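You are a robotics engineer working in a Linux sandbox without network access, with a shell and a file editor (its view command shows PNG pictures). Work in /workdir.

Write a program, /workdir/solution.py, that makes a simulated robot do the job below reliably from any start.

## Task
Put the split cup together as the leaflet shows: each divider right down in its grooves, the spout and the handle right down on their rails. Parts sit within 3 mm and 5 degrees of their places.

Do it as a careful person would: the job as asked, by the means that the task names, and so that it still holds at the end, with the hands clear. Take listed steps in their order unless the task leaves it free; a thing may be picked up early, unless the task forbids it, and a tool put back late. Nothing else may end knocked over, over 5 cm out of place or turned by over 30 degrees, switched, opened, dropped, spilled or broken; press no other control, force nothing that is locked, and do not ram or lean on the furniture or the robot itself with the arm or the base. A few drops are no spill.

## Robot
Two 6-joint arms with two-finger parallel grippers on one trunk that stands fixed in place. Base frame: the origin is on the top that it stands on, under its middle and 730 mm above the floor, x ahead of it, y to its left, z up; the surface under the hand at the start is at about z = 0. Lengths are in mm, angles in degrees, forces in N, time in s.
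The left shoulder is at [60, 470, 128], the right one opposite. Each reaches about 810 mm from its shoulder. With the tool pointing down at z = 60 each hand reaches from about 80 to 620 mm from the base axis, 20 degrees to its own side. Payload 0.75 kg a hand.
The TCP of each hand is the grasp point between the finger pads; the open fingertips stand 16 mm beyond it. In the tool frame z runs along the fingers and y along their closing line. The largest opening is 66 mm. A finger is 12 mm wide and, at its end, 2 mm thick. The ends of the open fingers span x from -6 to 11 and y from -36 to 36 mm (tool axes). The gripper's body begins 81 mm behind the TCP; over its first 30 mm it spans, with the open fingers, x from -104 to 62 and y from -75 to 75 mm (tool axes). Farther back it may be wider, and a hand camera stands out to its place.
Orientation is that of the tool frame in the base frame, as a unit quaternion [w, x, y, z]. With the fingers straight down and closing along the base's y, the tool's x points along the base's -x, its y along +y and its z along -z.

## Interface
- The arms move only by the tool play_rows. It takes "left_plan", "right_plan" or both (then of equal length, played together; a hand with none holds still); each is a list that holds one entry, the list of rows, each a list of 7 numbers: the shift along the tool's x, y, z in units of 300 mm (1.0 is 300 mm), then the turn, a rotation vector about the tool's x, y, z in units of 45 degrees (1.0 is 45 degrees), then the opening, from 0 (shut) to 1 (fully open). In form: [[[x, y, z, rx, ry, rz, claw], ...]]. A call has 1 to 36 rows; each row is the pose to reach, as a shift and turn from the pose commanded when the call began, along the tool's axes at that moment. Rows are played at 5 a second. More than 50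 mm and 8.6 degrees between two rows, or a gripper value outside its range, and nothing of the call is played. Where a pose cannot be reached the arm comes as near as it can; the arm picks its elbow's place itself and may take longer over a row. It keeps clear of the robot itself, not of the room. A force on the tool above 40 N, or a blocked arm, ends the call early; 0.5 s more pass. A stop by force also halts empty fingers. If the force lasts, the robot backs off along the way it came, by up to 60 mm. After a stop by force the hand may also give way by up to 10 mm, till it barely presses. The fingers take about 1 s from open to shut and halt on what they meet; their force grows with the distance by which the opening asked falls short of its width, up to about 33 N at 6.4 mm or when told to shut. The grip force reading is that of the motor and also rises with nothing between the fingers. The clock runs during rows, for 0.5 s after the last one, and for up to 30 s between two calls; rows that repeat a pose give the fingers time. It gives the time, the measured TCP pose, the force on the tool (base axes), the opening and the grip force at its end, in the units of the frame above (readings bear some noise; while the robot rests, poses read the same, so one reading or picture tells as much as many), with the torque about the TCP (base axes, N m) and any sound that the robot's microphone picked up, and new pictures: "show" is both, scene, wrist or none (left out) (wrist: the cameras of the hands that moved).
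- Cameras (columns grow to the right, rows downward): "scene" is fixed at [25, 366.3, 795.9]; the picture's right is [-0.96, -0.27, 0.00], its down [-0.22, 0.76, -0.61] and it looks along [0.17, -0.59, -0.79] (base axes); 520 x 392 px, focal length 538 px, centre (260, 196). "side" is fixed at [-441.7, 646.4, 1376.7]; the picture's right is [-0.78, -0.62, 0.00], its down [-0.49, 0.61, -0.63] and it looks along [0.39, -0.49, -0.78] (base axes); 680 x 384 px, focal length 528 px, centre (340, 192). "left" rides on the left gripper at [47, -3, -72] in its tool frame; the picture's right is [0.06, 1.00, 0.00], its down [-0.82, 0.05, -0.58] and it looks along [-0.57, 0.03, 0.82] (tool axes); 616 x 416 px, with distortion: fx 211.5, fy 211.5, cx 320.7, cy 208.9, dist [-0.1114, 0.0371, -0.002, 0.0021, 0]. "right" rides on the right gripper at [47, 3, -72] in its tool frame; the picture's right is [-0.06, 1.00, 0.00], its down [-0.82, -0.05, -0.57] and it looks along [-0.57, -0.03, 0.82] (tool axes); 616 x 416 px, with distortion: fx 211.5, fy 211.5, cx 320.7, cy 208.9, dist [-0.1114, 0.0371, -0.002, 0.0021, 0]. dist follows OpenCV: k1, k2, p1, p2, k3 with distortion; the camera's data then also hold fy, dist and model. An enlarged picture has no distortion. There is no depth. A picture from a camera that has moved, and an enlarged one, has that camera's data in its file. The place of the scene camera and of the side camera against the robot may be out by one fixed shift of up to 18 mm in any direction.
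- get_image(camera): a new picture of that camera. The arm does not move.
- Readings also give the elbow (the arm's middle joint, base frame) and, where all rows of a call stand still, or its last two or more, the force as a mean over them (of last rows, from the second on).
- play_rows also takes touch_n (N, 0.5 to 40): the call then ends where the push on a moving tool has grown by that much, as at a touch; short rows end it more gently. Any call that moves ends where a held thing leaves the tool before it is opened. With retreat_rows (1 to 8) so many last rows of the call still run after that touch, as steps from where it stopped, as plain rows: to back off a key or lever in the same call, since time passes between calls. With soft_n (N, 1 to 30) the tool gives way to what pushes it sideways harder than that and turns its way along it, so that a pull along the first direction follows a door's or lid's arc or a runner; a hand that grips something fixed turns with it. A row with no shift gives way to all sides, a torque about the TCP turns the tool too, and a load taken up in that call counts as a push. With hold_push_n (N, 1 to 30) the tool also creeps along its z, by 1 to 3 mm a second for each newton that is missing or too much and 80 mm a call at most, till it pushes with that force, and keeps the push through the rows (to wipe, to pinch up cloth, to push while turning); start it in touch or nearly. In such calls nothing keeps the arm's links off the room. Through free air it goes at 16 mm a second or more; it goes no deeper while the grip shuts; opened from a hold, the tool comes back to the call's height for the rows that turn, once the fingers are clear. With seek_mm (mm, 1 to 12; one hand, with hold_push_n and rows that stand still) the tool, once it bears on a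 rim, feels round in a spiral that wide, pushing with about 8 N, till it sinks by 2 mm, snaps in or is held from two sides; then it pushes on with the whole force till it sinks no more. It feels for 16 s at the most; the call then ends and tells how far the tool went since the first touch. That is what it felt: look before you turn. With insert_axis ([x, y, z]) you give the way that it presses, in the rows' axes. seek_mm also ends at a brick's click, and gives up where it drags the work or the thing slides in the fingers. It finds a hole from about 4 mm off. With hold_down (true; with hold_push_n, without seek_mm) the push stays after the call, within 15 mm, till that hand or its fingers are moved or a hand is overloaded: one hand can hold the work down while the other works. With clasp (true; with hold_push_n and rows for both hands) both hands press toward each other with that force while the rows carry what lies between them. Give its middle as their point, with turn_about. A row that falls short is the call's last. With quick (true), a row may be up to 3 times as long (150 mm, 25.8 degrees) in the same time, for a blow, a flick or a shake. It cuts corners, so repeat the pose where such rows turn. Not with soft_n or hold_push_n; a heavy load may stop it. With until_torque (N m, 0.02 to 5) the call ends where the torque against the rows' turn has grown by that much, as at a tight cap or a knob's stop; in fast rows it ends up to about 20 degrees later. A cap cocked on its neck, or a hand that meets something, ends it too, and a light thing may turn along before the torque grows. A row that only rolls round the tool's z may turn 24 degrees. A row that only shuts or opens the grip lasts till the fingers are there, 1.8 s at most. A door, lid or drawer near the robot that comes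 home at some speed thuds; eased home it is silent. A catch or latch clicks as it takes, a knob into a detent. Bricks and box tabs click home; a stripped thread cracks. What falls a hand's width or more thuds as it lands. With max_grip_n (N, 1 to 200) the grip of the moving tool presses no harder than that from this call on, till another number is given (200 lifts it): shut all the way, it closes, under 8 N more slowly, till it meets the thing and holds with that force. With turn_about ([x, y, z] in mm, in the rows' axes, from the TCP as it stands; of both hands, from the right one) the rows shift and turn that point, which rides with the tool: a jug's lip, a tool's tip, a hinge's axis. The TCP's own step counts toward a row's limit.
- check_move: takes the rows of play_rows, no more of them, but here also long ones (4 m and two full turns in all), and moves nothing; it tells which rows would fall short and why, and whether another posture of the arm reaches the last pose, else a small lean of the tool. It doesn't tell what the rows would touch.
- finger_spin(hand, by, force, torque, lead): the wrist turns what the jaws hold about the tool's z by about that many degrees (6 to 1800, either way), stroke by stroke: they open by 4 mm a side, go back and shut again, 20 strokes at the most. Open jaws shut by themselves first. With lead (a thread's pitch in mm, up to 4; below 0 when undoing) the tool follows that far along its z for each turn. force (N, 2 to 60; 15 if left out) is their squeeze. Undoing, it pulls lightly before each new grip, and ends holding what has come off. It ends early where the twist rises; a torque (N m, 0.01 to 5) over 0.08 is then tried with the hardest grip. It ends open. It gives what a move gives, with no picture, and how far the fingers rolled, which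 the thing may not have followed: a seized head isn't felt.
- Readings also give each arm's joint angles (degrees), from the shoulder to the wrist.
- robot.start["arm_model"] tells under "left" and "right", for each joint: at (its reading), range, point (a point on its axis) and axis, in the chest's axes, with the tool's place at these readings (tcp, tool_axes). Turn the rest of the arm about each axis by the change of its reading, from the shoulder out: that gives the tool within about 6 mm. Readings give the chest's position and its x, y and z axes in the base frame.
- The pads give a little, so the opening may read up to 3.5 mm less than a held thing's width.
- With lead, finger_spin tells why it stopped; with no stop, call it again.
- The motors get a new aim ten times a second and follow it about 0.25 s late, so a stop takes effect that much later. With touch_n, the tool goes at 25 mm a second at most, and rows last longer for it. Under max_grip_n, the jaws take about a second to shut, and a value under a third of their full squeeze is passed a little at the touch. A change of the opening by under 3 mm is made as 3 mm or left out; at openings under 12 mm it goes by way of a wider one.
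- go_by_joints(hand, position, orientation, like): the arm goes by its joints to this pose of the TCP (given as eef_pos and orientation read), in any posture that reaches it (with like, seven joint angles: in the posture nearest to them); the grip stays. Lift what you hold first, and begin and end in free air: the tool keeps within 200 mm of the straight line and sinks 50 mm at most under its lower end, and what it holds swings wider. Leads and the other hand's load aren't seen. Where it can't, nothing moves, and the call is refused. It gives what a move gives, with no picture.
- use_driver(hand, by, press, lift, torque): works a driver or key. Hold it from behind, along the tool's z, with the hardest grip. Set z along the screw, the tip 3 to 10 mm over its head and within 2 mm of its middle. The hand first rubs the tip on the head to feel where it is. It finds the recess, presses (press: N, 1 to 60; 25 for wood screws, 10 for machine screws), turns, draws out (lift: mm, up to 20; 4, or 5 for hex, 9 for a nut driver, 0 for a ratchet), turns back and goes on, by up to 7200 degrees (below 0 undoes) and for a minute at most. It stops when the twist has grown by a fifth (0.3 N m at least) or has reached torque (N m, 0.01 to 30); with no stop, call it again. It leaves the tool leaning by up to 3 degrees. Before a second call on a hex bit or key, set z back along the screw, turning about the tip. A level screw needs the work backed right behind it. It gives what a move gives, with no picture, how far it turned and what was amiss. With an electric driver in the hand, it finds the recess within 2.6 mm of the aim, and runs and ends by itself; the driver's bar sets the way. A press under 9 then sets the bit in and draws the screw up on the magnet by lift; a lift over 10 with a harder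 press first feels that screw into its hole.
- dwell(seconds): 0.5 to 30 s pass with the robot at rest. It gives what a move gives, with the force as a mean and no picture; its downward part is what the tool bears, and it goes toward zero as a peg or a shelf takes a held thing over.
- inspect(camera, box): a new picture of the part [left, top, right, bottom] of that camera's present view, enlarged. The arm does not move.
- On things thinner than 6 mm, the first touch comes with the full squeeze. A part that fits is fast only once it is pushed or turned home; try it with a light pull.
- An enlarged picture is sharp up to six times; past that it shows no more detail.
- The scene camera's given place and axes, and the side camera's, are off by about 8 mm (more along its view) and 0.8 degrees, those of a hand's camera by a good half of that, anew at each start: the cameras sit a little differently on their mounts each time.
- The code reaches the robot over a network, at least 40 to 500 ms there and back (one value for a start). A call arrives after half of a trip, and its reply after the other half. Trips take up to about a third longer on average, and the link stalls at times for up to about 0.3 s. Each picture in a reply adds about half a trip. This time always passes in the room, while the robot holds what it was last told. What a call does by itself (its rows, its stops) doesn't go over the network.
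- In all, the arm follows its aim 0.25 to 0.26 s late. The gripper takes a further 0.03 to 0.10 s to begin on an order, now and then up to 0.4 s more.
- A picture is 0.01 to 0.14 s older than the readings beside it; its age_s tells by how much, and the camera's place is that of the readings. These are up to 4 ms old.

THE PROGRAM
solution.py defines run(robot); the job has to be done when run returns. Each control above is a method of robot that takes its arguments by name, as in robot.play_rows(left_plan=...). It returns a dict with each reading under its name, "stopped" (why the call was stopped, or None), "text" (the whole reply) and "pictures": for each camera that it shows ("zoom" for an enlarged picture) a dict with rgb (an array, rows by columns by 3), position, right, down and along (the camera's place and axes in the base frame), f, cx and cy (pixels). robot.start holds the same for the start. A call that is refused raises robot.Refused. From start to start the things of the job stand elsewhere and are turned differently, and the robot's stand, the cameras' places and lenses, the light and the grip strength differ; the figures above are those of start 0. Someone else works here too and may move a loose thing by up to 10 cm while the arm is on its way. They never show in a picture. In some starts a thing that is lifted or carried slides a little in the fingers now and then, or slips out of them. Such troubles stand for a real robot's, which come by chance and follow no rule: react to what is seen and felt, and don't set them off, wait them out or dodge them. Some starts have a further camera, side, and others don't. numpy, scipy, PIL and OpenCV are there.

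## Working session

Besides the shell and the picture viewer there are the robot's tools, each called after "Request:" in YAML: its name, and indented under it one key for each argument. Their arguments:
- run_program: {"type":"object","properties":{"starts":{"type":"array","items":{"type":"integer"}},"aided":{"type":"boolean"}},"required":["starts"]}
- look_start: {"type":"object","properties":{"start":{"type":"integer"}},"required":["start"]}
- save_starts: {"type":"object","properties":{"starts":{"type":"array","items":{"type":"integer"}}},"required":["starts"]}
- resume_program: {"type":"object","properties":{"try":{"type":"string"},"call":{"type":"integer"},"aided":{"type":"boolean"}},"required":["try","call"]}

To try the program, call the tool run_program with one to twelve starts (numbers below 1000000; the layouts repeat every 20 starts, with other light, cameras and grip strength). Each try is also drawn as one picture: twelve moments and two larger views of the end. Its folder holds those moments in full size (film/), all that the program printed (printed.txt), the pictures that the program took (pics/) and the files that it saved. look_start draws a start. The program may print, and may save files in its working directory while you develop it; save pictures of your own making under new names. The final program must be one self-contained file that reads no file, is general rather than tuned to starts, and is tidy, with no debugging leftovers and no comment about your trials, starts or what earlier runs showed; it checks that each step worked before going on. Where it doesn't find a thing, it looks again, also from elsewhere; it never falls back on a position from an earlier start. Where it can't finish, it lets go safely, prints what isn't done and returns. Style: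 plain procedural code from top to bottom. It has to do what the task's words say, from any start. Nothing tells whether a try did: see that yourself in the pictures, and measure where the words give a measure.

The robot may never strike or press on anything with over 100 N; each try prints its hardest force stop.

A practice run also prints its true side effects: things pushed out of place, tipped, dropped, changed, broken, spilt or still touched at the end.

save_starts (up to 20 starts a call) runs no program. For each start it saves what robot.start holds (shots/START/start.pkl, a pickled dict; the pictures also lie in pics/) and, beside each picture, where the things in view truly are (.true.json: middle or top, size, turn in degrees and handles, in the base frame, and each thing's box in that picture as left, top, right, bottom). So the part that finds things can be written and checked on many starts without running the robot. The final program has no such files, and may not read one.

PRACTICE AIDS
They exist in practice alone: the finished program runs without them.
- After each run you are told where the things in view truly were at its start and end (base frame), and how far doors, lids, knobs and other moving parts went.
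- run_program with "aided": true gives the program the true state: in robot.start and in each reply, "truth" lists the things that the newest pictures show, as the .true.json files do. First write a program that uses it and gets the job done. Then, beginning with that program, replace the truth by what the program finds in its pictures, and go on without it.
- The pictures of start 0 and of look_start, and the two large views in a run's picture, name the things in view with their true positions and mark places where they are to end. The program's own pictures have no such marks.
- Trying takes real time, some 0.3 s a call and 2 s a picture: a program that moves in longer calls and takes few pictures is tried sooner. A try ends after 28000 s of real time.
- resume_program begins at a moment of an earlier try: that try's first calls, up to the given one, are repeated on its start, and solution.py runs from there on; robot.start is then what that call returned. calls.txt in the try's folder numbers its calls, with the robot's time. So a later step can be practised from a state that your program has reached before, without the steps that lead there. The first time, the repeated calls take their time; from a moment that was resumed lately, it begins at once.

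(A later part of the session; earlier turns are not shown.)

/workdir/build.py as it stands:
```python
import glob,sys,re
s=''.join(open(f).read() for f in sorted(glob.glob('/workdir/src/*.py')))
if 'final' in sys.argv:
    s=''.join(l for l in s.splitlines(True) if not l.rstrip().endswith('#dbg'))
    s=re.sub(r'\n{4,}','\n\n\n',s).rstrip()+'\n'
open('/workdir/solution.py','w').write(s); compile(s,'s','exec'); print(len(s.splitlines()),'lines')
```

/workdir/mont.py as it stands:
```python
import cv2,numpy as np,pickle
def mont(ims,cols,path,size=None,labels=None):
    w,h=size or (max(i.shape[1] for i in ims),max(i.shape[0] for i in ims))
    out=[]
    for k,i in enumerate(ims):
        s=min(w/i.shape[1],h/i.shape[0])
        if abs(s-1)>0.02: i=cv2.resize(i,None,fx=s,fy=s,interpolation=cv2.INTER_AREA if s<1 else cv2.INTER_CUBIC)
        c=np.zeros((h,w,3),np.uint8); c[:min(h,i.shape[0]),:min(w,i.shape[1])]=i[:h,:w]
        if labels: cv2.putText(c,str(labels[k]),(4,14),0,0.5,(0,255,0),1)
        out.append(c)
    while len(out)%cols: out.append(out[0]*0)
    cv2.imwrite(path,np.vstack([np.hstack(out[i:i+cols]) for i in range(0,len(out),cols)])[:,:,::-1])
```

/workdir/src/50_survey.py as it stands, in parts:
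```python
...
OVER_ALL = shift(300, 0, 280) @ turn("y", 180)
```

```bash
cd /workdir && cat src/70_handling* src/90_run*; cat lg.sh; cat dev/replay.py dev/load.py
```

```text
# ---------------------------------------------------------------- taking a part and putting it in

def fit_near(part, pose, views, spread, doubt=(6, 6, 6, 6, 6, 6)):
    """The part's pose near an expected one, and the share of its edges found; 0 if its colour isn't there."""
    form = part["form"]
    pose, share = fit(form, scatter(pose, spread, carry(pose, form["middle"]), 1500), views, doubt, blurs=(8, 4, 2), tries=5)
    filled = []
    for view in views:
        mask = cv2.erode(outline(view, [(form, pose)]), np.ones((3, 3))) * (1 - outline(view, view["screens"])) * ~robot_in(view)
        filled += [coloured(view, part["colour"])[mask > 0]]
    filled = np.concatenate(filled)
    log("    fit", part["name"], [v["n"] for v in views], round(share, 2), "filled", len(filled), round(filled.mean(), 2) if len(filled) else 0)  #dbg
    FITS.append((part["name"], [v["n"] for v in views], [inv(v["pose"]) @ pose for v in views], share))  #dbg
    return pose, share * (len(filled) < 300 or filled.mean() > 0.3)


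def cup_view(arm, part, centre, radius):
    """A picture of the part and the cup; the camera's place in it is corrected by the cup. None if that fails."""
    cup = cup_pose()
    view = snap(arm["name"], centre, radius)
    if view is None:
        return None
    others = lying_about(part)
    itself = [(part["form"], tool(holder) @ holder["grasp"]) for holder in ARMS.values() if holder["load"]] or [(part["form"], seats(part)[0])]
    view["screens"] = view["robot"] + others + itself
    guesses = scatter(cup, [1.5, 1.5, 1, 0.3, 0.3, 0.1], carry(cup, 80 * UP), 500)
    pose, share = fit_cup(view, guesses, [3, 3, 2, 0.5, 0.5, 2], (-2, -1, 0, 1, 2), blurs=(6, 3))
    log("    cup", arm["name"], view["n"], round(share, 2), offset(cup, pose, 80 * UP))  #dbg
    FITS.append(("cup", [view["n"]], [inv(view["pose"]) @ pose], share))  #dbg
    if share < 0.55 or norm(offset(cup, pose, 80 * UP)[:3]) > 8:
        return None
    view = moved(view, cup @ inv(pose))
    view["screens"] = view["robot"] + others + [(CUP, cup)]
    return view


def moved(view, motion):
    return dict(view, pose=motion @ view["pose"], **{key: [(form, motion @ pose) for form, pose in view[key]] for key in ("robot", "screens")})


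def withdraw(arm):
    """Straight back along the tool's axis, to above all things."""
    if not move(arm, backed_out(tool(arm)), pace=9):
        for _ in range(6):
            if carry(tool(arm), TIP)[2] < SAFE - 8:
                move(arm, shift(0, 0, 25) @ tool(arm), pace=9)


def let_go(arm, opening):
    set_fingers(arm, opening)
    follow(arm, [joints(arm)])
    arm["load"] = None
    withdraw(arm)


def holds(arm):
    """Whether the shut fingers still have something between them."""
    follow(arm, [joints(arm)] * 5)
    if arm["width"] < 0.8:
        log("  nothing in the fingers", arm["width"])  #dbg
        arm["load"] = None
    return arm["load"] is not None


def close_on(arm, part, pose, grasp, opening, more=()):
    """Looks again from just in front of the part and shuts the fingers on it. False if it has gone, or was missed."""
    form, hand = part["form"], pose @ grasp["hand"]
    floor, things = surroundings(part)
    if not travel(arm, reach(arm, backed_out(hand))):
        return False
    for back in (45, 60, 80, 110):
        over = hand @ shift(0, 0, -back)
        if clearance(fingers(over, 66), floor + things + list(more) + [(form, pose)]) > 8:
            move(arm, over, rest=2)
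            set_fingers(arm, 66)
            break
    view = look_at(arm["name"], part, carry(pose, form["middle"]), 10)
    spread, doubt = ([2] * 6, [4] * 6) if more else ([2.5, 2.5, 1, 1, 1, 2], [4, 4, 1, 1, 1, 3])
    seen, share = fit_near(part, pose, [view], spread, doubt) if view else (None, 0)
    if share < 0.55:
        log("  not where it was", share)  #dbg
        withdraw(arm)
        return False
    log("  before grasp", offset(pose, seen, form["middle"]))  #dbg
    hand = twist(offset(pose, seen, form["middle"]) * ([1] * 6 if more else [1, 1, 1, 0, 0, 1]), carry(pose, form["middle"])) @ hand
    going = set_fingers(arm, opening)
    for back, pace, near in ((24, 9, 1.0), (7, 5, 0.8), (0, 3, 0.7)):
        going = going and move(arm, hand @ shift(0, 0, -back), pace=pace, rest=1)
        if going:
            settle(arm, hand @ shift(0, 0, -back), TIP, near, 5)
    miss = offset(tool(arm), hand, TIP)
    if going and grasp["bite"] < 5 and not more:
        follow(arm, [angles_for(arm, shift(0, 0, -2.5) @ hand)] * 2)
    if going and norm(miss[:3]) < 5:
        set_fingers(arm, 0)
        follow(arm, [joints(arm)] * 3)
    log("  grasp miss", miss, "width", arm["width"], "of", grasp["width"], arm["force"])  #dbg
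    if not max(0.8, grasp["width"] - 7) < arm["width"] < grasp["width"] + 3:
        let_go(arm, opening)
        return False
    slip = carry(inv(tool(arm)), carry(hand, TIP)) - TIP
    arm["load"], arm["grasp"], arm["hold"] = part, shift(slip[0], 0, slip[2]) @ inv(grasp["hand"]), grasp
    return True


def take(part, plan):
    """Takes the part from where it lies and lifts it above all things."""
    arm, (first, last) = plan["arm"], plan["lift"]
    park(other_arm(arm))
    if close_on(arm, part, part["pose"], plan["grasp"], plan["opening"]):
        correction = shift(*tool(arm)[:2, 3] - (plan["pose"] @ plan["grasp"]["hand"])[:2, 3], 0)
        if not (move(arm, correction @ first, pace=5) and move(arm, last, pace=12)):
            withdraw(arm)
    part["pose"] = None


def held_pose(arm):
    return tool(arm) @ arm["grasp"]


def measure_in_hand(arm, part, sights, spread):
    """Updates where the part sits in the fingers. sights: pictures, each with the tool's pose at its time."""
    views = [moved(view, tool(arm) @ inv(then)) for view, then in sights if view]
    if not views:
        return False
    expected = held_pose(arm)
    pose, share = fit_near(part, expected, views, spread)
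    if share < 0.6:
        pose, share = pose_from_blobs(part, views, carry(expected, part["form"]["middle"]))
        if share < 0.66:
            return False
        pose = min((pose @ twin for twin in part["twins"]), key=lambda option: norm(offset(expected, option)[3:]))
    log("  in hand", round(share, 2), offset(expected, pose))  #dbg
    arm["grasp"] = inv(tool(arm)) @ pose
    arm["hold"] = dict(arm["hold"], hand=inv(arm["grasp"]))
    return True


def hand_over(giver, part, way):
    """The other hand looks at the part, takes it in the air, and the first lets go. True if that was done."""
    taker = other_arm(giver)
    set_fingers(taker, 66)
    park(taker)
    if not travel(giver, reach(giver, way["meeting"] @ giver["hold"]["hand"])):
        return False
    points, sights = carry(held_pose(giver), part["form"]["cloud"][::20]), []
    for turn_by in (-35, 35):
        wish = turn("z", turn_by)[:3, :3] @ -(way["meeting"] @ way["grasp"]["hand"])[:3, 2]
        if vantage(taker, points, unit(wish * [1, 1, 0.3]), 200):
            sights.append((look_at(taker["name"], part, points.mean(0)), tool(giver)))
    if not measure_in_hand(giver, part, sights, [3, 3, 3, 4, 4, 4]):
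        return False
    holder = body(dict(giver, load=None), joints(giver))
    comes = way_in(taker, part, held_pose(giver) @ way["grasp"]["hand"], way["grasp"], holder)
    log("  hand over", comes, way["grasp"]["width"], way["letting go"])  #dbg
    if not comes or not close_on(taker, part, held_pose(giver), way["grasp"], comes[1], holder):
        return False
    let_go(giver, way["letting go"])
    park(giver)
    return True


def set_down(arm, part):
    """Sets the held part on an open place of the board, as it was taken or as it hangs now, and lets go."""
    park(other_arm(arm))
    for attitude in (part["taken as"], held_pose(arm)):
        way = setting_down(arm, part, arm["hold"], attitude)
        if way and travel(arm, reach(arm, way["lift"][1])):
            hand = way["pose"] @ arm["hold"]["hand"]
            move(arm, way["lift"][0], pace=12)
            move(arm, shift(0, 0, 4) @ hand, pace=5)
            settle(arm, shift(0, 0, 4) @ hand, TIP, 1.5, 4)
            move(arm, shift(0, 0, -1) @ hand, pace=2, rest=1)
            let_go(arm, way["opening"])
            return True
    return False


def watch_points(part, pose):
    return np.r_[carry(pose, part["form"]["cloud"][::len(part["form"]["cloud"]) // 30]), carry(cup_pose(), RIM[::24, 0] + UP)]


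def look_at_cup(arm, part, pose):
    points = watch_points(part, pose)
    centre = (points.min(0) + points.max(0)) / 2
    return cup_view(arm, part, centre, norm(points - centre, axis=1).max() + 6)


def watch(arm, part, pose, turn_by, avoid=()):
    """A picture of the part at this pose, with the cup's rim, by this arm from a side of its choice."""
    azimuth = np.sign(arm["shoulder"][1]) * (90 + turn_by)
    if vantage(arm, watch_points(part, pose), direction(azimuth, 38), 205, but=part, avoid=avoid):
        return look_at_cup(arm, part, pose)
    return None


def foot(part, seat):
    """The point of the part that goes in first."""
    return carry(inv(seat), seats(part)[0][:3, 3])


def lower(arm, part, seat, short):
    """Leads the part into its groove or onto its rail, and down. Gives how far above its seat it stays."""
    lead = carry(arm["grasp"], foot(part, seat))

    def height():
        return (carry(tool(arm), lead) - carry(seat, foot(part, seat)))[2]

    frames = chain(arm, joints(arm))
    drop = jacobian(frames, carry(frames[6], lead))[2, 1]
    follow(arm, [joints(arm) + np.eye(6)[1] * (part["entry"] - 8 - height()) / drop * share for share in (0.25, 0.5, 0.75, 1, 1)])
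    log("    entered", round(height(), 1), offset(held_pose(arm), seat, foot(part, seat)), arm["force"])  #dbg
    stalls = 0
    while height() > short + 1.5 and stalls < 2 and not arm["stopped"]:
        before = height()
        step = min(6 if before > part["entry"] - 12 else 12, before - short)
        move(arm, shift(0, 0, before - step - 3 * stalls) @ seat @ inv(arm["grasp"]), pace=4, rest=1)
        stalls = stalls + 1 if before - height() < 0.3 * step else 0
        log("    down", round(height(), 1), offset(held_pose(arm), seat, foot(part, seat)), arm["force"], arm["width"])  #dbg
    return height()


def line_up(arm, part, seat):
    """Brings the held part to just over its groove or rail; one for a rail passes the rim a little outside."""
    lead, hand = carry(arm["grasp"], foot(part, seat)), seat @ inv(arm["grasp"])
    outward = unit(part["seat"][:3, 3] * [0, 1, 0]) @ cup_pose()[:3, :3].T
    over_rim = max(part["entry"] + 7, 89 - part["seat"][2, 3])
    going = move(arm, shift(*2.5 * outward) @ hovering(part, seat) @ inv(arm["grasp"]))
    for height in sorted({over_rim, part["entry"] + 7}, reverse=True):
        goal = shift(*height * UP + 2.5 * outward) @ hand
        going = going and move(arm, goal, pace=7, rest=1)
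        if going:
            settle(arm, goal, lead, 1.0, 4)
    goal = shift(*(part["entry"] + 4) * UP + 0.4 * outward) @ hand
    if going:
        settle(arm, goal, lead, 0.8, 5)
    return going, 0.4 * outward


def put_in(arm, part, way, variety):
    """Takes the held part over its seat, measures it in the fingers and lowers it. True once it is let go there."""
    eye, seat = other_arm(arm), way["seat"]
    over = hovering(part, seat) @ arm["hold"]["hand"]
    if not travel(arm, reach(arm, over)) and not (park(eye) and travel(arm, reach(arm, over))):
        return False
    reserved = [piece for share in (0, 0.5, 1) for piece in body(arm, angles_for(arm, shift(0, 0, share * (seat[2, 3] - hovering(part, seat)[2, 3])) @ over), 50)]
    sights = [(watch(eye, part, held_pose(arm), turn_by + variety, reserved), tool(arm)) for turn_by in (60, 0)]
    way = measure_in_hand(arm, part, sights, [2, 2, 2, 3, 3, 3]) and seating(arm, part, arm["hold"], seat)
    if not way:
        log("  not measured, or can't seat", way is None)  #dbg
        return False
    going, aside = line_up(arm, part, seat)
    before, last = arm["grasp"], going and look_at_cup(eye, part, held_pose(arm))
    if last and measure_in_hand(arm, part, [(last, tool(arm))], [1, 1, 1, 1, 1, 1]):
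        slid = offset(tool(arm) @ before, held_pose(arm), foot(part, seat))
        going = norm(slid[:3]) < 2.5 and norm(slid[3:]) < 2
        if going:
            arm["grasp"] = inv(tool(arm)) @ twist(-slid / 3, carry(held_pose(arm), foot(part, seat))) @ held_pose(arm)
    if going:
        settle(arm, shift(*(part["entry"] + 3.5) * UP + aside) @ seat @ inv(arm["grasp"]), carry(arm["grasp"], foot(part, seat)))
        if lower(arm, part, seat, way["short"]) < max(way["short"] + 6, part["entry"] - 20):
            let_go(arm, way["opening"])
            return True
    move(arm, shift(0, 0, SAFE - carry(held_pose(arm), foot(part, seat))[2]) @ tool(arm), pace=7, rest=2)
    return False


def how_it_sits(part, eye):
    """The part's pose at or over its seat, or None if it isn't there."""
    seat = seats(part)[0]
    park(other_arm(eye))
    for turns in ((0, 60), (-30, 30)):
        views = list(filter(None, (watch(eye, part, shift(0, 0, 12) @ seat, turn_by) for turn_by in turns)))
        fits = [fit_near(part, shift(0, 0, height) @ seat, views, [0.5, 0.5, 4, 0.5, 0.5, 0.5]) for height in (0, 10, 22) if views]
        pose, share = max(fits, key=lambda result: result[1], default=(seat, 0))
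        log("  sits", part["name"], round(share, 2), offset(seat, pose, part["form"]["middle"]))  #dbg
        if share > 0.6:
            return pose
    return None


def at_seat(part, pose, higher=0):
    """Whether the part is on its seat, or in line with it and at most so much higher."""
    error = offset(seats(part)[0], pose, part["form"]["middle"])
    return norm(error[:2]) < 2.2 and -2.2 < error[2] < 2.2 + higher and norm(error[3:]) < 4


def press_down(part, pose):
    """Pushes a part that stands too high down to its seat, with the shut fingertips."""
    top = {"spout": (0, 0, 30), "handle": (4, 0, 52)}.get(part["name"], (0, 0, 93))
    ways = [(strain(arm, hand), arm, hand) for arm in ARMS.values() for hand in (
        frame(carry(seats(part)[0], top)) @ turn("z", azimuth) @ turn("y", 180 - lean) @ turn("z", spin - azimuth) @ shift(*-TIP)
        for azimuth in range(0, 360, 45) for lean in (0, 10, 20) for spin in (0, 90, 180, 270))]
    high = pose[2, 3] - seats(part)[0][2, 3]
    for _, arm, hand in sorted((way for way in ways if way[0] < np.inf), key=lambda way: way[0]):
        over = reach(arm, shift(0, 0, max(high + 15, SAFE - carry(hand, TIP)[2])) @ hand)
        if over is not None and way_in(arm, part, hand, {"width": 0, "spares": [2]}) and park(other_arm(arm)):
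            set_fingers(arm, 0)
            if travel(arm, over) and move(arm, shift(0, 0, high + 4) @ hand, pace=7):
                settle(arm, shift(0, 0, high + 4) @ hand, TIP)
                move(arm, shift(0, 0, -5) @ hand, pace=3, rest=2)
            move(arm, chain(arm, over)[6], pace=7)
            return


def check_seat(part, eye):
    """Looks whether the part sits right down, presses it down if it doesn't, and notes where it is."""
    pose = how_it_sits(part, eye)
    if pose is not None and not at_seat(part, pose) and at_seat(part, pose, part["entry"] - 8):
        press_down(part, pose)
        pose = how_it_sits(part, eye)
    part["seated"] = pose is not None and at_seat(part, pose)
    part["pose"] = seats(part)[0] if part["seated"] else pose


def go_on_with(arm, part, failures):
    """The next thing to do with a held part: to put it in, to pass it to the other hand, or to set it down."""
    way = seating(arm, part, arm["hold"]) if failures < 4 else None
    if way is None or way["cost"] + arm["hold"]["cost"] > 140:
        other = passing(arm, part, arm["hold"], best_seatings(other_arm(arm), part))
        way = cheapest([other, way and dict(way, cost=way["cost"] + arm["hold"]["cost"])])
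    log("NEXT", arm["name"], way and {k: v for k, v in way.items() if k in ("cost", "short", "opening", "letting go")}, "t", MOVES[-1][1])  #dbg
    if way is None or failures > 6:
        return set_down(arm, part)
    if "meeting" in way:
        return hand_over(arm, part, way)
    if not put_in(arm, part, way, (0, 20, -20, 10)[failures]):
        return False
    check_seat(part, other_arm(arm))
    return True


def holder():
    return next((arm for arm in ARMS.values() if arm["load"]), None)


def fit_part(part):
    """One step of the leaflet, tried till it holds. True if the part sits in its place."""
    failures = 0
    for _ in range(24):
        arm = holder()
        if part["seated"]:
            break
        if arm and holds(arm):
            failures = 0 if go_on_with(arm, part, failures) else failures + 1
        elif arm:
            set_fingers(arm, 66)
            withdraw(arm)
            find_parts([other for other in PARTS if not other["seated"]])
        elif part["pose"] is not None or find_parts([part]):
            plan, failures = plan_for(part), 0
            log("PLAN", part["name"], plan and (plan["arm"]["name"], round(plan["cost"]), "w", plan["grasp"]["width"], "bite", round(plan["grasp"]["bite"]), "slant", round(slant(part["pose"] @ plan["grasp"]["hand"])), "open", plan["opening"], plan["then"] and list(plan["then"])[1]), "t", MOVES[-1][1], "cpu", round(time.process_time()))  #dbg
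            if plan is None:
                break
            part["taken as"] = part["pose"]
            take(part, plan)
        else:
            break
    return part["seated"]


# ---------------------------------------------------------------- the job

def get_bearings():
    """Finds the cup, calibrates the arms, and finds the leaflet and the parts. Gives what went wrong, or None."""
    for arm in ARMS.values():
        park(arm)
    cup, views = find_cup(), []
    if cup is None:
        return "the cup wasn't found"
    place_cup(cup)
    for arm in ARMS.values():
        views += calibrate_on_cup(arm)
        if len(arm["sightings"]) < 4:
            return "the %s arm couldn't be calibrated" % arm["name"]
        move_cup(shift(*-np.mean([one["errors"][6:8] for one in ARMS.values() if one["sightings"]], axis=0), 0), views)
        park(arm)
    place_cup(max((cup_pose() @ turn("z", angle) for angle in (0, 180)),
                  key=lambda pose: sum(refine(CUP, pose, [view], [1, 1, 1, 0.3, 0.3, 0.3], (3, 3))[1] for view in views)))
    log("cup at", cup_pose()[:3, 3], heading(cup_pose()))  #dbg
    wide = look_over_all()
    leaflet = find_leaflet(wide)
    if leaflet is None:
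        wide = wide + look_over_all(35)
        leaflet = find_leaflet(wide)
    if leaflet is not None:
        ROOM["leaflet"] = LEAFLET, leaflet
    find_parts(PARTS, wide)
    return None


def run(robot):
    try:  #dbg
        run_job(robot)  #dbg
    except Exception:  #dbg
        log(traceback.format_exc())  #dbg
    for part in PARTS: part.pop("grasps", None)  #dbg
    pickle.dump((MOVES, PICS, ARMS, ROOM, PARTS, FITS, WHITE), open("log.pkl", "wb"))  #dbg
def run_job(robot):  #dbg
    ROBOT["is"] = robot
    for name in ("left", "right"):
        ARMS[name] = new_arm(robot.start, name)
    take_readings(robot.start)
    for arm in ARMS.values():
        arm["order"] = arm["read"] - sag(arm, arm["read"])
    trouble = get_bearings()
    for part in PARTS if trouble is None else ():
        if not fit_part(part):
            trouble = "the %s couldn't be fitted" % part["name"]
            break
    for arm in ARMS.values():
        if arm["load"]:
            set_down(arm, arm["load"])
        park(arm)
    missing = [part["name"] for part in PARTS if not part["seated"]]
    print("Not done, as %s. Still out: %s." % (trouble, ", ".join(missing)) if missing else "The cup is put together.")
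    log("END", trouble, missing)  #dbg
#!/bin/bash
# usage: lg.sh run [from-regex] [max lines]
sed -e 's/  */ /g; s/np.float64//g' runs/$1/log.txt | grep -v "^sight\|blobs\|^spot\|^ *settled\|^ *cup \(left\|right\)\|^ *fit \|^ *down \|^ *\[" | cut -c1-170 | awk -v p="${2:-.}" '$0~p{f=1} f' | head -${3:-40}
exec(open('dev/load.py').read())
import sys
log=print
def load_run(path):
    global MOVES,PICS,FITS
    d=pickle.load(open(path+'/log.pkl','rb'))
    MOVES,PICS,FITS=d[0],d[1],d[5]
    ARMS.update(d[2]); ROOM.clear()
    forms={'peg':PEG,'walls':WALLS,'table':TABLE,'pole':POLE,'cup':CUP_OUTSIDE,'board':BOARD,'cover':COVER,'leaflet':LEAFLET}
    for k,(f,p) in d[3].items(): ROOM[k]=(forms.get(k,STAND if k.startswith('stand') else f),p)
    for p,q in zip(PARTS,d[4]): p['pose'],p['seated']=q['pose'],q['seated']
    WHITE.update(d[6])
    for a in ARMS.values():
        if a['load']: a['load']=[p for p in PARTS if p['name']==a['load']['name'] and not p['seated']][0]
def view_n(n):
    p=PICS[n]
    v=view_of(p['pic'],p['pose']); v['camera']=p['cam']; v['n']=n
    F=[FINGERS[-1],FINGERS[1],PALM,FOREARM,UPPER_ARM]
    v['robot']=list(zip([f for m in ARMS for f in F[:2 if m==p['cam'] else 5]]+[PEDESTAL]*2,p['robot'])); v['screens']=list(v['robot'])
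    return v
import glob,os
os.environ.setdefault('OPENBLAS_NUM_THREADS','1')
for _f in sorted(glob.glob('/workdir/src/*.py')): exec(compile(open(_f).read(),_f,'exec'))
from mont import mont
np.set_printoptions(precision=2, suppress=True, linewidth=200)
def camT(z): return frame(z['position'],Rotation.from_matrix(np.c_[z['right'],z['down'],z['along']]).as_matrix())
def draw(view,form,pose,im=None,col=(0,255,0),up=1):
    if im is None: im=cv2.resize(view['rgb'],None,fx=up,fy=up,interpolation=cv2.INTER_CUBIC)
    e=edges_in_view(form,pose,view) if len(form['edges']) else form['cloud'][:,None]
    for x,y in (pixels(view,carry(pose,e[:,0]))+.5)*up-.5:
        if abs(x)<1e4 and abs(y)<1e4: cv2.circle(im,(int(x*16),int(y*16)),11,col,-1,cv2.LINE_AA,4)
    return im
```

```bash
cd /workdir && python build.py
```

```text
1715 lines
```

Request:
run_program:
  starts: [8,10,29,32]
  aided: true

```text
start 8: the program ran to its end; ended at 1366 s after 514 calls; force stops 0; side effects: none; picture: runs/013_start8/film.png
truly, at the start (base frame, mm): narrow divider middle [220.0, -235.0, 58.0], turned -90.0 degrees; medium divider middle [366.0, 110.0, 58.0], turned -90.0 degrees; wide divider middle [220.0, 35.0, 58.0], turned -90.0 degrees; medium divider middle [296.0, -310.0, 58.0], turned -90.0 degrees; narrow divider middle [295.0, 110.0, 58.0], turned -90.0 degrees; cup handle middle [452.0, -165.0, 10.0], turned 88.0 degrees; pouring spout middle [408.0, 9.0, 31.0], turned -2.0 degrees; split cup middle [270.0, -100.0, 51.0], turned -90.0 degrees; cup parts board middle [290.0, -100.0, 18.0], turned -90.0 degrees; split cup leaflet middle [574.0, -29.0, 133.0], turned -88.0 degrees; yellow poured coaster middle [425.0, 435.0, 4.0], turned -97.0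 degrees; purple poured coaster middle [265.0, 445.0, 4.0], turned -86.0 degrees
truly, at the end (base frame, mm): narrow divider middle [295.0, -100.0, 62.0], turned -90.0 degrees; medium divider middle [256.0, -100.0, 62.0], turned -90.0 degrees; wide divider middle [269.0, -100.0, 62.0], turned -90.0 degrees; medium divider middle [282.0, -100.0, 62.0], turned -90.0 degrees; narrow divider middle [244.0, -99.0, 62.0], turned -90.0 degrees; cup handle middle [288.0, 24.0, 21.0], turned 88.0 degrees; pouring spout middle [269.0, -42.0, 81.0], turned 90.0 degrees; purple poured coaster middle [265.0, 445.0, 4.0], turned -86.0 degrees; yellow poured coaster middle [425.0, 435.0, 4.0], turned -97.0 degrees; orange poured coaster middle [275.0, -640.0, 4.0], turned -93.0 degrees; split cup middle [269.0, -100.0, 51.0], turned -90.0 degrees; blue poured coaster middle [435.0, -650.0, 4.0], turned -84.0 degrees; cup parts board middle [290.0, -100.0, 18.0], turned -90.0 degrees; green poured coaster middle [585.0, 450.0, 4.0], turned -88.0 degrees
Not done, as the handle couldn't be fitted. Still out: handle.

start 10: the program ran to its end; ended at 1496 s after 574 calls; force stops 0; side effects: sc handle is still touched; picture: runs/013_start10/film.png
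truly, at the start (base frame, mm): narrow divider middle [270.0, -235.0, 58.0], turned -90.0 degrees; medium divider middle [416.0, 110.0, 58.0], turned -90.0 degrees; wide divider middle [270.0, 35.0, 58.0], turned -90.0 degrees; medium divider middle [346.0, -310.0, 58.0], turned -90.0 degrees; narrow divider middle [345.0, 110.0, 58.0], turned -90.0 degrees; cup handle middle [433.0, -204.0, 37.0], turned -61.0 degrees; pouring spout middle [489.0, -21.0, 11.0], turned 67.0 degrees; split cup middle [320.0, -100.0, 51.0], turned -90.0 degrees; cup parts board middle [340.0, -100.0, 18.0], turned -90.0 degrees; split cup leaflet middle [609.0, -158.0, 133.0], turned -88.0 degrees
truly, at the end (base frame, mm): narrow divider middle [295.0, -101.0, 62.0], turned -90.0 degrees; medium divider middle [308.0, -100.0, 62.0], turned -90.0 degrees; wide divider middle [321.0, -101.0, 62.0], turned -90.0 degrees; medium divider middle [333.0, -101.0, 62.0], turned 90.0 degrees; narrow divider middle [347.0, -101.0, 62.0], turned -90.0 degrees; cup handle middle [259.0, 406.0, 268.0], turned 1.0 degrees; pouring spout middle [320.0, -43.0, 81.0], turned 90.0 degrees; purple poured coaster middle [315.0, 445.0, 4.0], turned -86.0 degrees; yellow poured coaster middle [475.0, 435.0, 4.0], turned -97.0 degrees; orange poured coaster middle [325.0, -640.0, 4.0], turned -93.0 degrees; split cup middle [321.0, -100.0, 51.0], turned -90.0 degrees; cup parts board middle [340.0, -100.0, 18.0], turned -90.0 degrees; blue poured coaster middle [485.0, -650.0, 4.0], turned -84.0 degrees
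Not done, as the handle couldn't be fitted. Still out: handle.

start 29: the program ran to its end; ended at 12 s after 6 calls; force stops 0; side effects: none; picture: runs/013_start29/film.png
truly, at the start (base frame, mm): narrow divider middle [220.0, -235.0, 58.0], turned -90.0 degrees; medium divider middle [366.0, 110.0, 58.0], turned -90.0 degrees; wide divider middle [220.0, 35.0, 58.0], turned -90.0 degrees; medium divider middle [296.0, -310.0, 58.0], turned -90.0 degrees; narrow divider middle [295.0, 110.0, 58.0], turned -90.0 degrees; cup handle middle [444.0, -173.0, 10.0], turned 97.0 degrees; pouring spout middle [399.0, -64.0, 31.0], turned -175.0 degrees; split cup middle [270.0, -100.0, 51.0], turned -90.0 degrees; cup parts board middle [290.0, -100.0, 18.0], turned -90.0 degrees; split cup leaflet middle [567.0, -85.0, 133.0], turned -87.0 degrees
truly, at the end (base frame, mm): narrow divider middle [220.0, -235.0, 58.0], turned -90.0 degrees; medium divider middle [366.0, 110.0, 58.0], turned -90.0 degrees; wide divider middle [220.0, 35.0, 58.0], turned -90.0 degrees; medium divider middle [296.0, -310.0, 58.0], turned -90.0 degrees; narrow divider middle [295.0, 110.0, 58.0], turned -90.0 degrees; cup handle middle [444.0, -173.0, 10.0], turned 97.0 degrees; pouring spout middle [399.0, -64.0, 31.0], turned -175.0 degrees; purple poured coaster middle [265.0, 445.0, 4.0], turned -86.0 degrees; yellow poured coaster middle [425.0, 435.0, 4.0], turned -97.0 degrees; orange poured coaster middle [275.0, -640.0, 4.0], turned -93.0 degrees; split cup middle [270.0, -100.0, 51.0], turned -90.0 degrees; blue poured coaster middle [435.0, -650.0, 4.0], turned -84.0 degrees; cup parts board middle [290.0, -100.0, 18.0], turned -90.0 degrees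; green poured coaster middle [585.0, 450.0, 4.0], turned -88.0 degrees

start 32: the program ran to its end; ended at 537 s after 235 calls; force stops 0; side effects: none; picture: runs/013_start32/film.png
truly, at the start (base frame, mm): narrow divider middle [170.0, -185.0, 58.0], turned -90.0 degrees; medium divider middle [316.0, 160.0, 58.0], turned -90.0 degrees; wide divider middle [170.0, 85.0, 58.0], turned -90.0 degrees; medium divider middle [246.0, -260.0, 58.0], turned -90.0 degrees; narrow divider middle [245.0, 160.0, 58.0], turned -90.0 degrees; cup handle middle [297.0, -165.0, 37.0], turned 96.0 degrees; pouring spout middle [389.0, -5.0, 8.0], turned -2.0 degrees; split cup leaflet middle [515.0, -172.0, 133.0], turned -87.0 degrees; split cup middle [220.0, -50.0, 51.0], turned -90.0 degrees; cup parts board middle [240.0, -50.0, 18.0], turned -90.0 degrees; yellow poured coaster middle [375.0, 485.0, 4.0], turned -97.0 degrees; purple poured coaster middle [215.0, 495.0, 4.0], turned -86.0 degrees
truly, at the end (base frame, mm): narrow divider middle [170.0, -185.0, 58.0], turned -90.0 degrees; medium divider middle [212.0, 64.0, 28.0], turned -124.0 degrees; wide divider middle [219.0, -50.0, 62.0], turned -90.0 degrees; medium divider middle [232.0, -49.0, 62.0], turned -90.0 degrees; narrow divider middle [245.0, 160.0, 58.0], turned -90.0 degrees; cup handle middle [297.0, -165.0, 37.0], turned 96.0 degrees; pouring spout middle [389.0, -5.0, 8.0], turned -2.0 degrees; purple poured coaster middle [215.0, 495.0, 4.0], turned -86.0 degrees; yellow poured coaster middle [375.0, 485.0, 4.0], turned -97.0 degrees; orange poured coaster middle [225.0, -590.0, 4.0], turned -93.0 degrees; blue poured coaster middle [385.0, -600.0, 4.0],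 turned -84.0 degrees; split cup leaflet middle [515.0, -172.0, 133.0], turned -87.0 degrees; green poured coaster middle [535.0, 500.0, 4.0], turned -88.0 degrees; red poured coaster middle [545.0, -585.0, 4.0], turned -95.0 degrees; split cup middle [219.0, -49.0, 51.0], turned -90.0 degrees
Not done, as the medium divider couldn't be fitted. Still out: medium divider, narrow divider, narrow divider, spout, handle.
```

```bash
cd /workdir; echo ==29; cat runs/013_start29/log.txt | cut -c1-200 | head -30; echo ==32; ./lg.sh 013_start32 "PLAN" 70
```

```text
==29
cup scene [ 293.7 -121.14 11. ] -0.2975142068810662 0.5730464326160816
cup scene [313.65 105.41 11.01] 55.343306256365544 0.13313313313313313
cup scene [245.81 104.97 11. ] 143.6455738212449 0.08306010928961749
Traceback (most recent call last):
  File "solution.py", line 1692, in run
    run_job(robot)  #dbg
    ~~~~~~~^^^^^^^
  File "solution.py", line 1704, in run_job
    trouble = get_bearings()
  File "solution.py", line 1666, in get_bearings
    cup, views = find_cup(), []
                 ~~~~~~~~^^
  File "solution.py", line 766, in find_cup
    follow(ARMS[name], swing(ARMS[name], joints(ARMS[name]), angles_for(ARMS[name], OVER_ALL)), rest=1)
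                       ~~~~~^^^^^^^^^^^^^^^^^^^^^^^^^^^^^^^^^^^^^^^^^^^^^^^^^^^^^^^^^^^^^^^^^^
  File "solution.py", line 527, in swing
    length = norm(chain(arm, end)[6][:3, 3] - chain(arm, start)[6][:3, 3])
                  ~~~~~^^^^^^^^^^
  File "solution.py", line 401, in chain
    for axis, angle, length in zip("zyyzyz", angles, arm["links"]):
                               ~~~^^^^^^^^^^^^^^^^^^^^^^^^^^^^^^^^
TypeError: 'NoneType' object is not iterable

==32
PLAN wide divider ('right', 60, 'w', (3.0), 'bite', 13, 'slant', 10, 'open', (21.0), 'arm') t 169.2 cpu 51
before grasp [-0.97 -1.31 -2.1 -0.27 0.07 0.46]
grasp miss [-0.8 0.31 0.42 0.06 -0.04 0.05] width 2.0 of 3.0 [ 0.4 -0.1 3.8]
NEXT right {'cost': (28.242153132245818), 'short': 1, 'opening': (21.0)} t 205.5
in hand 0.82 [ 0.91 -0. 0.91 -0.4 -0.31 0.1 ]
in hand 0.91 [-0.08 -1.29 -0.39 -0.24 0.1 -0.23]
entered 65.9 [ -0.44 1.95 -65.95 1.29 -0.39 -0.16] [-1.4 -1.8 1.2]
sits wide divider 0.96 [-0.25 -0.48 -0.12 0.19 -0.04 0.03]
PLAN medium divider ('right', 93, 'w', (3.0), 'bite', 10, 'slant', 0, 'open', (21.0), 'arm') t 276.1 cpu 59
before grasp [ 1.56 -5.46 2.14 -0.77 0.9 -0.35]
grasp miss [-0.18 0.12 0.55 -0.03 0.25 0.02] width 2.0 of 3.0 [ 0.3 -1.5 3.1]
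NEXT right {'cost': (55.02356536718439), 'short': 5, 'opening': (9.0)} t 313.0
in hand 0.79 [ 1.99 0.09 -0.73 0.04 -0.26 -0.14]
in hand 0.93 [-0.57 0.08 -0.57 0.24 0.22 -0.05]
entered 69.6 [ 0.36 1.99 -69.62 1.07 -0.37 0.1 ] [-1.7 -3.7 -0.2]
sits medium divider 0.96 [-0.05 0.38 0. 0.12 0.02 -0.11]
PLAN medium divider ('left', 104, 'w', (3.0), 'bite', 10, 'slant', 10, 'open', (21.0), 'arm') t 378.0 cpu 67
before grasp [-0.21 -0.53 -0.14 0.15 1.18 -0.1 ]
grasp miss [ 0.12 -0.14 0.24 -0.24 -0.02 -0.3 ] width 2.0 of 3.0 [ 2.3 -0.5 5.3]
NEXT left {'cost': (64.82249075467087), 'short': 5, 'opening': (9.0)} t 406.0
STOPPED stopped in row 9 (left hand): the held thing left the tool; the commanded pose is now the measured one ['stopped in row 9 (left hand): the held thing left the too
not measured, or can't seat False
nothing in the fingers 0.0
found medium divider [58, 59] 0.83 [206.88 64.47 27.18] -124.7 [0.18 0.96 0.2 ] 10.0
found narrow divider [60, 61] 0.82 [ 161.19 -184.2 57.22] 89.1 [-0. 0. 1.] 10.7
found narrow divider [68, 69] 0.88 [241.65 160.1 58.46] 89.4 [ 0. -0. 1.] 11.9
found spout [70, 71] 0.86 [383.71 -6.46 8.24] -2.9 [-0.89 -0. 0.46] 0.3
found handle [82, 83] 0.72 [ 288.94 -164.87 36.61] 95.6 [-0.01 0. -1. ] 10.4
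PLAN medium divider None t 520.1 cpu 110
END the medium divider couldn't be fitted ['medium divider', 'narrow divider', 'narrow divider', 'spout', 'handle']
```

```bash
cd /workdir && echo ==8; ./lg.sh 013_start8 "PLAN handle" 90
```

```text
==8
PLAN handle ('right', 226, 'w', (45.4), 'bite', 7, 'slant', 31, 'open', (63.4), 'arm') t 863.3 cpu 112
before grasp [-0.15 -0.92 -1.26 0.04 -0.48 -0.16]
grasp miss [-0.53 0.03 -0.22 0.07 -0.01 -0.22] width 43.9 of 45.4 [-4.2 -5.6 1.5]
NEXT right {'cost': (182.15217107592176), 'opening': (41.0), 'letting go': (63.4)} t 916.1
NEXT right {'cost': (182.15217107592176), 'opening': (41.0), 'letting go': (63.4)} t 945.5
in hand 0.62 [-2.47 0.18 4.32 0.8 1.42 0.4 ]
hand over (15.333333333333332, (41.0)) 23.0 63.4
not where it was 0.0
NEXT right {'cost': (182.20205839975893), 'opening': (41.0), 'letting go': (63.4)} t 986.0
NEXT right {'cost': (182.20205839975893), 'opening': (41.0), 'letting go': (63.4)} t 1018.6
in hand 0.6 [ 0.47 0.14 0.01 0. -0.34 -0.27]
hand over (15.333333333333332, (41.0)) 23.0 63.4
not where it was 0.0
NEXT right {'cost': (182.18854267269435), 'opening': (41.0), 'letting go': (63.4)} t 1057.5
NEXT right {'cost': (182.18854267269435), 'opening': (41.0), 'letting go': (63.4)} t 1088.2
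NEXT right {'cost': (182.18854267269435), 'opening': (41.0), 'letting go': (63.4)} t 1117.1
in hand 0.61 [-0.54 -0.06 -0.32 -0.1 -0.14 -0.25]
hand over (15.333333333333332, (41.0)) 23.0 63.4
not where it was 0.0
NEXT right {'cost': (182.173777056067), 'opening': (41.0), 'letting go': (63.4)} t 1156.0
END the handle couldn't be fitted ['handle']
```

View /workdir/runs/013_start32/film.png

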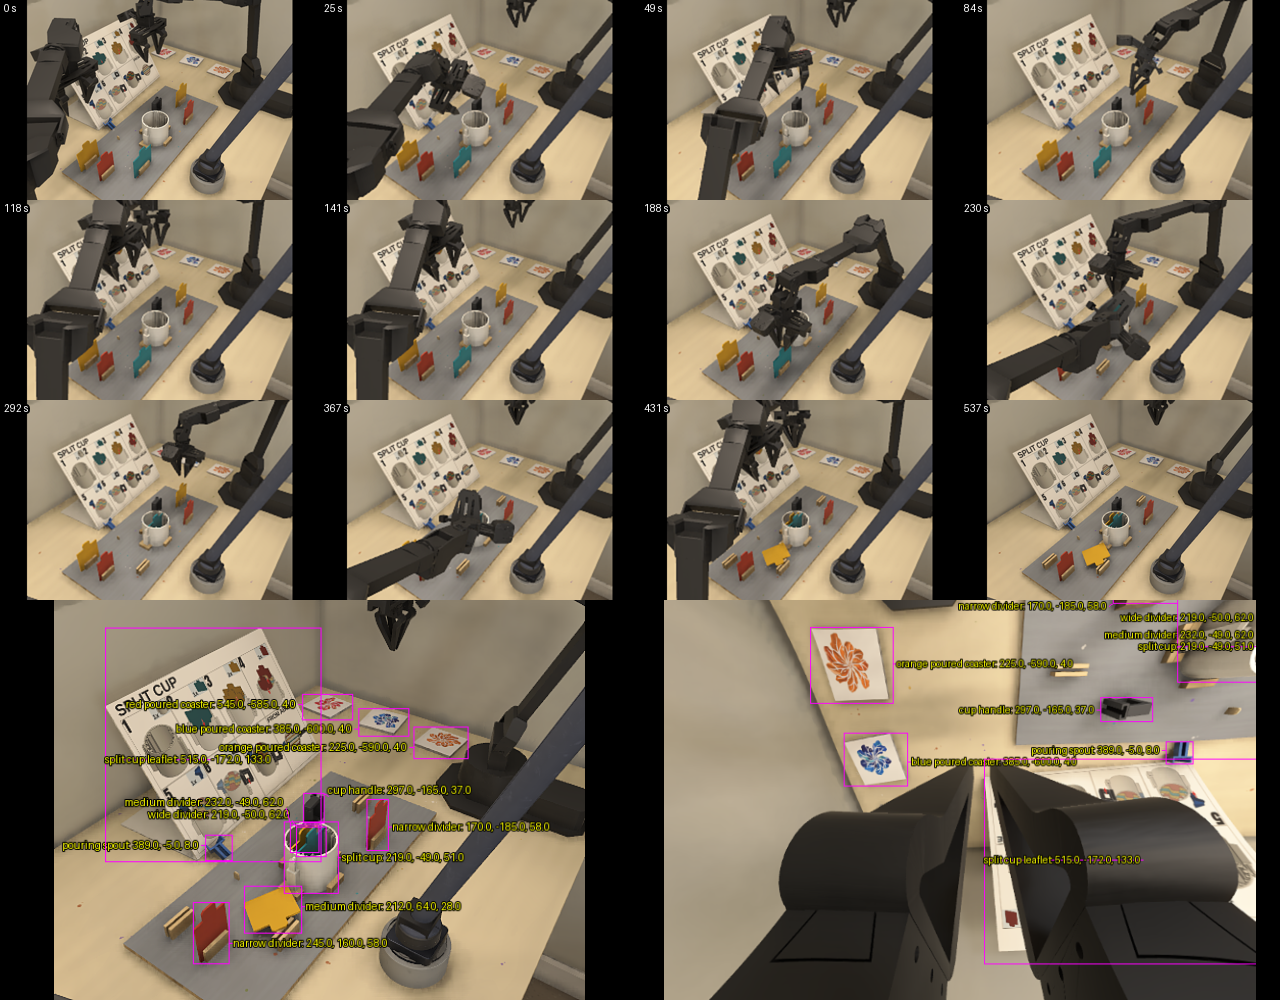

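```bash
cd /workdir && echo ==10; ./lg.sh 013_start10 "PLAN spout" 90; grep -n "STOPPED" runs/013_*/log.txt | cut -c1-200
```

```text
==10
PLAN spout ('left', 158, 'w', (11.0), 'bite', 10, 'slant', 30, 'open', (29.0), 'meeting') t 777.8 cpu 113
before grasp [ 0.7 0.42 -0.65 0.28 -0.22 -0.13]
grasp miss [ 0.17 0.63 -0.81 0.03 -0.14 -0.11] width 9.9 of 11.0 [ 2.3 -0.8 2. ]
NEXT left {'cost': (85.11062683387166), 'opening': (55.2), 'letting go': (29.0)} t 814.2
in hand 0.87 [ 0.82 1.43 0.08 0.14 0.08 -0.79]
hand over ((22.437115593979705), (55.2)) 37.2 29.0
before grasp [-0.63 0.49 0.29 -0.11 0.21 -0.05]
grasp miss [-0.66 0.07 0.25 -0.04 -0.06 0.02] width 35.4 of 37.2 [-4.8 -4.9 0.1]
NEXT right {'cost': (26.243138765287377), 'short': 1, 'opening': (55.2)} t 868.7
in hand 0.88 [-0.38 -0.31 0.12 -0.2 -0.58 -0.63]
in hand 0.92 [ 0.43 -1. -0.31 -0.63 0.32 0.26]
entered 17.0 [ 0.24 0.62 -17.01 1.46 -0.72 -0.07] [-1.4 -0.6 1.6]
sits spout 0.89 [-0.27 0.01 -0.28 -0.56 -0.31 0.56]
PLAN handle ('right', 55, 'w', (15.8), 'bite', 11, 'slant', 0, 'open', (33.8), 'arm') t 928.4 cpu 127
before grasp [-2.54 1. -2.72 1.06 0.46 -0.7 ]
grasp miss [-0.42 -0.54 -0.25 -0.07 -0.06 -0.04] width 14.7 of 15.8 [-0.3 0.4 4.2]
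NEXT right {'cost': (21.622972812280324), 'short': 1, 'opening': (33.8)} t 968.9
in hand 0.62 [-1.45 -0.33 3.48 -1.22 -1.26 0.4 ]
in hand 0.92 [ 3.36 -5.24 -5.51 2.35 1.01 -0.58]
NEXT right {'cost': (23.16231488338199), 'short': 1, 'opening': (33.8)} t 999.1
in hand 0.72 [-3.63 4.82 4.03 -1.53 -0.76 -0.99]
in hand 0.91 [ 3.2 -3.81 -3.42 1.17 0.8 0.87]
NEXT right {'cost': (22.779128350264546), 'short': 1, 'opening': (33.8)} t 1024.0
in hand 0.69 [-1.93 3.3 2.99 -0.64 -0.13 1.21]
in hand 0.85 [-1.01 -3.41 -2.05 0.95 0.17 -1.56]
NEXT right {'cost': (23.096640322008064), 'short': 1, 'opening': (33.8)} t 1053.0
in hand 0.67 [-0.05 3.94 2.62 -1.63 -0.64 0.1 ]
in hand 0.94 [ 3.15 -3.67 -3.89 1.28 0.52 0.39]
NEXT right {'cost': (189.48755417452145), 'opening': (41.0), 'letting go': (33.8)} t 1087.6
in hand 0.75 [-5.45 -1.63 1.11 -1.19 0.07 -0.68]
hand over (15.333333333333332, (41.0)) 23.0 33.8
before grasp [-0.78 -1.66 -2.07 0.18 0.29 -0.22]
grasp miss [-0.53 0.44 0.86 -0.07 -0.34 0.04] width 22.0 of 23.0 [-0.2 0. 0.3]
NEXT left {'cost': (86.01663884117), 'opening': (33.8), 'letting go': (41.0)} t 1152.2
NEXT left {'cost': (86.01663884117), 'opening': (33.8), 'letting go': (41.0)} t 1183.4
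NEXT left {'cost': (86.01663884117), 'opening': (33.8), 'letting go': (41.0)} t 1217.0
NEXT left {'cost': (86.01663884117), 'opening': (33.8), 'letting go': (41.0)} t 1251.1
NEXT left {'cost': (86.01663884117), 'opening': (33.8), 'letting go': (41.0)} t 1285.0
NEXT left {'cost': (86.01663884117), 'opening': (33.8), 'letting go': (41.0)} t 1319.2
NEXT left {'cost': (86.01663884117), 'opening': (33.8), 'letting go': (41.0)} t 1353.6
NEXT left {'cost': (86.01663884117), 'opening': (33.8), 'letting go': (41.0)} t 1387.8
NEXT left {'cost': (86.01663884117), 'opening': (33.8), 'letting go': (41.0)} t 1401.4
NEXT left {'cost': (86.01663884117), 'opening': (33.8), 'letting go': (41.0)} t 1410.5
NEXT left {'cost': (86.01663884117), 'opening': (33.8), 'letting go': (41.0)} t 1419.7
NEXT left {'cost': (86.01663884117), 'opening': (33.8), 'letting go': (41.0)} t 1428.6
NEXT left {'cost': (86.01663884117), 'opening': (33.8), 'letting go': (41.0)} t 1437.7
NEXT left {'cost': (86.01663884117), 'opening': (33.8), 'letting go': (41.0)} t 1446.4
NEXT left {'cost': (86.01663884117), 'opening': (33.8), 'letting go': (41.0)} t 1455.4
NEXT left {'cost': (86.01663884117), 'opening': (33.8), 'letting go': (41.0)} t 1464.5
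NEXT left {'cost': (86.01663884117), 'opening': (33.8), 'letting go': (41.0)} t 1473.7
NEXT left {'cost': (86.01663884117), 'opening': (33.8), 'letting go': (41.0)} t 1482.7
END the handle couldn't be fitted ['handle']
runs/013_start32/log.txt:133:STOPPED stopped in row 9 (left hand): the held thing left the tool; the commanded pose is now the measured one ['stopped in row 9 (left hand): the held thing left the tool
```

```bash
cd /workdir
awk '/PLAN handle/{f=1} f' runs/013_start10/log.txt | grep -v settled | head -42 | cut -c1-150
```

```text
PLAN handle ('right', 55, 'w', (15.8), 'bite', 11, 'slant', 0, 'open', (33.8), 'arm') t 928.4 cpu 127
fit handle [94] 0.88 filled 22818 0.99
before grasp [-2.54 1. -2.72 1.06 0.46 -0.7 ]
grasp miss [-0.42 -0.54 -0.25 -0.07 -0.06 -0.04] width 14.7 of 15.8 [-0.3 0.4 4.2]
NEXT right {'cost': (21.622972812280324), 'short': 1, 'opening': (33.8)} t 968.9
cup left 95 0.81 [ 1.27 -0.28 0.39 0.36 0.17 -0.45]
cup left 96 0.76 [ 1.49 -0.11 0.31 0.06 0.23 0.79]
fit handle [95, 96] 0.62 filled 14907 0.93
in hand 0.62 [-1.45 -0.33 3.48 -1.22 -1.26 0.4 ]
cup left 97 0.73 [1.3 0.25 0.41 0.15 0.28 0.38]
fit handle [97] 0.92 filled 6506 0.98
in hand 0.92 [ 3.36 -5.24 -5.51 2.35 1.01 -0.58]
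NEXT right {'cost': (23.16231488338199), 'short': 1, 'opening': (33.8)} t 999.1
cup left 98 0.84 [ 1.21 -0.49 0.68 0.21 0.45 1.08]
cup left 99 0.88 [ 0.87 -0.86 0.41 -0.04 -0.03 1.34]
fit handle [98, 99] 0.72 filled 19250 0.89
in hand 0.72 [-3.63 4.82 4.03 -1.53 -0.76 -0.99]
cup left 100 0.85 [ 0.94 -0.61 0.4 0.1 0.13 0.27]
fit handle [100] 0.91 filled 6559 0.99
in hand 0.91 [ 3.2 -3.81 -3.42 1.17 0.8 0.87]
NEXT right {'cost': (22.779128350264546), 'short': 1, 'opening': (33.8)} t 1024.0
cup left 101 0.86 [ 1.13 -0.67 0.62 0.23 0.38 -0.15]
cup left 102 0.91 [ 0.03 -0.81 0.49 -0.03 -0.02 0.2 ]
fit handle [101, 102] 0.69 filled 14815 0.92
in hand 0.69 [-1.93 3.3 2.99 -0.64 -0.13 1.21]
cup left 103 0.88 [-0.02 -0.55 0.43 -0.09 -0.12 0.07]
fit handle [103] 0.85 filled 5742 0.92
in hand 0.85 [-1.01 -3.41 -2.05 0.95 0.17 -1.56]
NEXT right {'cost': (23.096640322008064), 'short': 1, 'opening': (33.8)} t 1053.0
cup left 104 0.83 [ 1.62 -0.42 0.09 0.34 0.26 0.04]
cup left 105 0.88 [ 0.98 -1.01 0.47 -0.02 -0.02 1.28]
fit handle [104, 105] 0.67 filled 19098 0.9
in hand 0.67 [-0.05 3.94 2.62 -1.63 -0.64 0.1 ]
cup left 106 0.85 [ 1.16 -0.57 0.52 0.1 0.12 0.07]
fit handle [106] 0.94 filled 6465 0.98
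in hand 0.94 [ 3.15 -3.67 -3.89 1.28 0.52 0.39]
NEXT right {'cost': (189.48755417452145), 'opening': (41.0), 'letting go': (33.8)} t 1087.6
fit handle [107, 108] 0.75 filled 23418 0.67
in hand 0.75 [-5.45 -1.63 1.11 -1.19 0.07 -0.68]
hand over (15.333333333333332, (41.0)) 23.0 33.8
fit handle [109] 0.91 filled 10097 0.75
before grasp [-0.78 -1.66 -2.07 0.18 0.29 -0.22]
```

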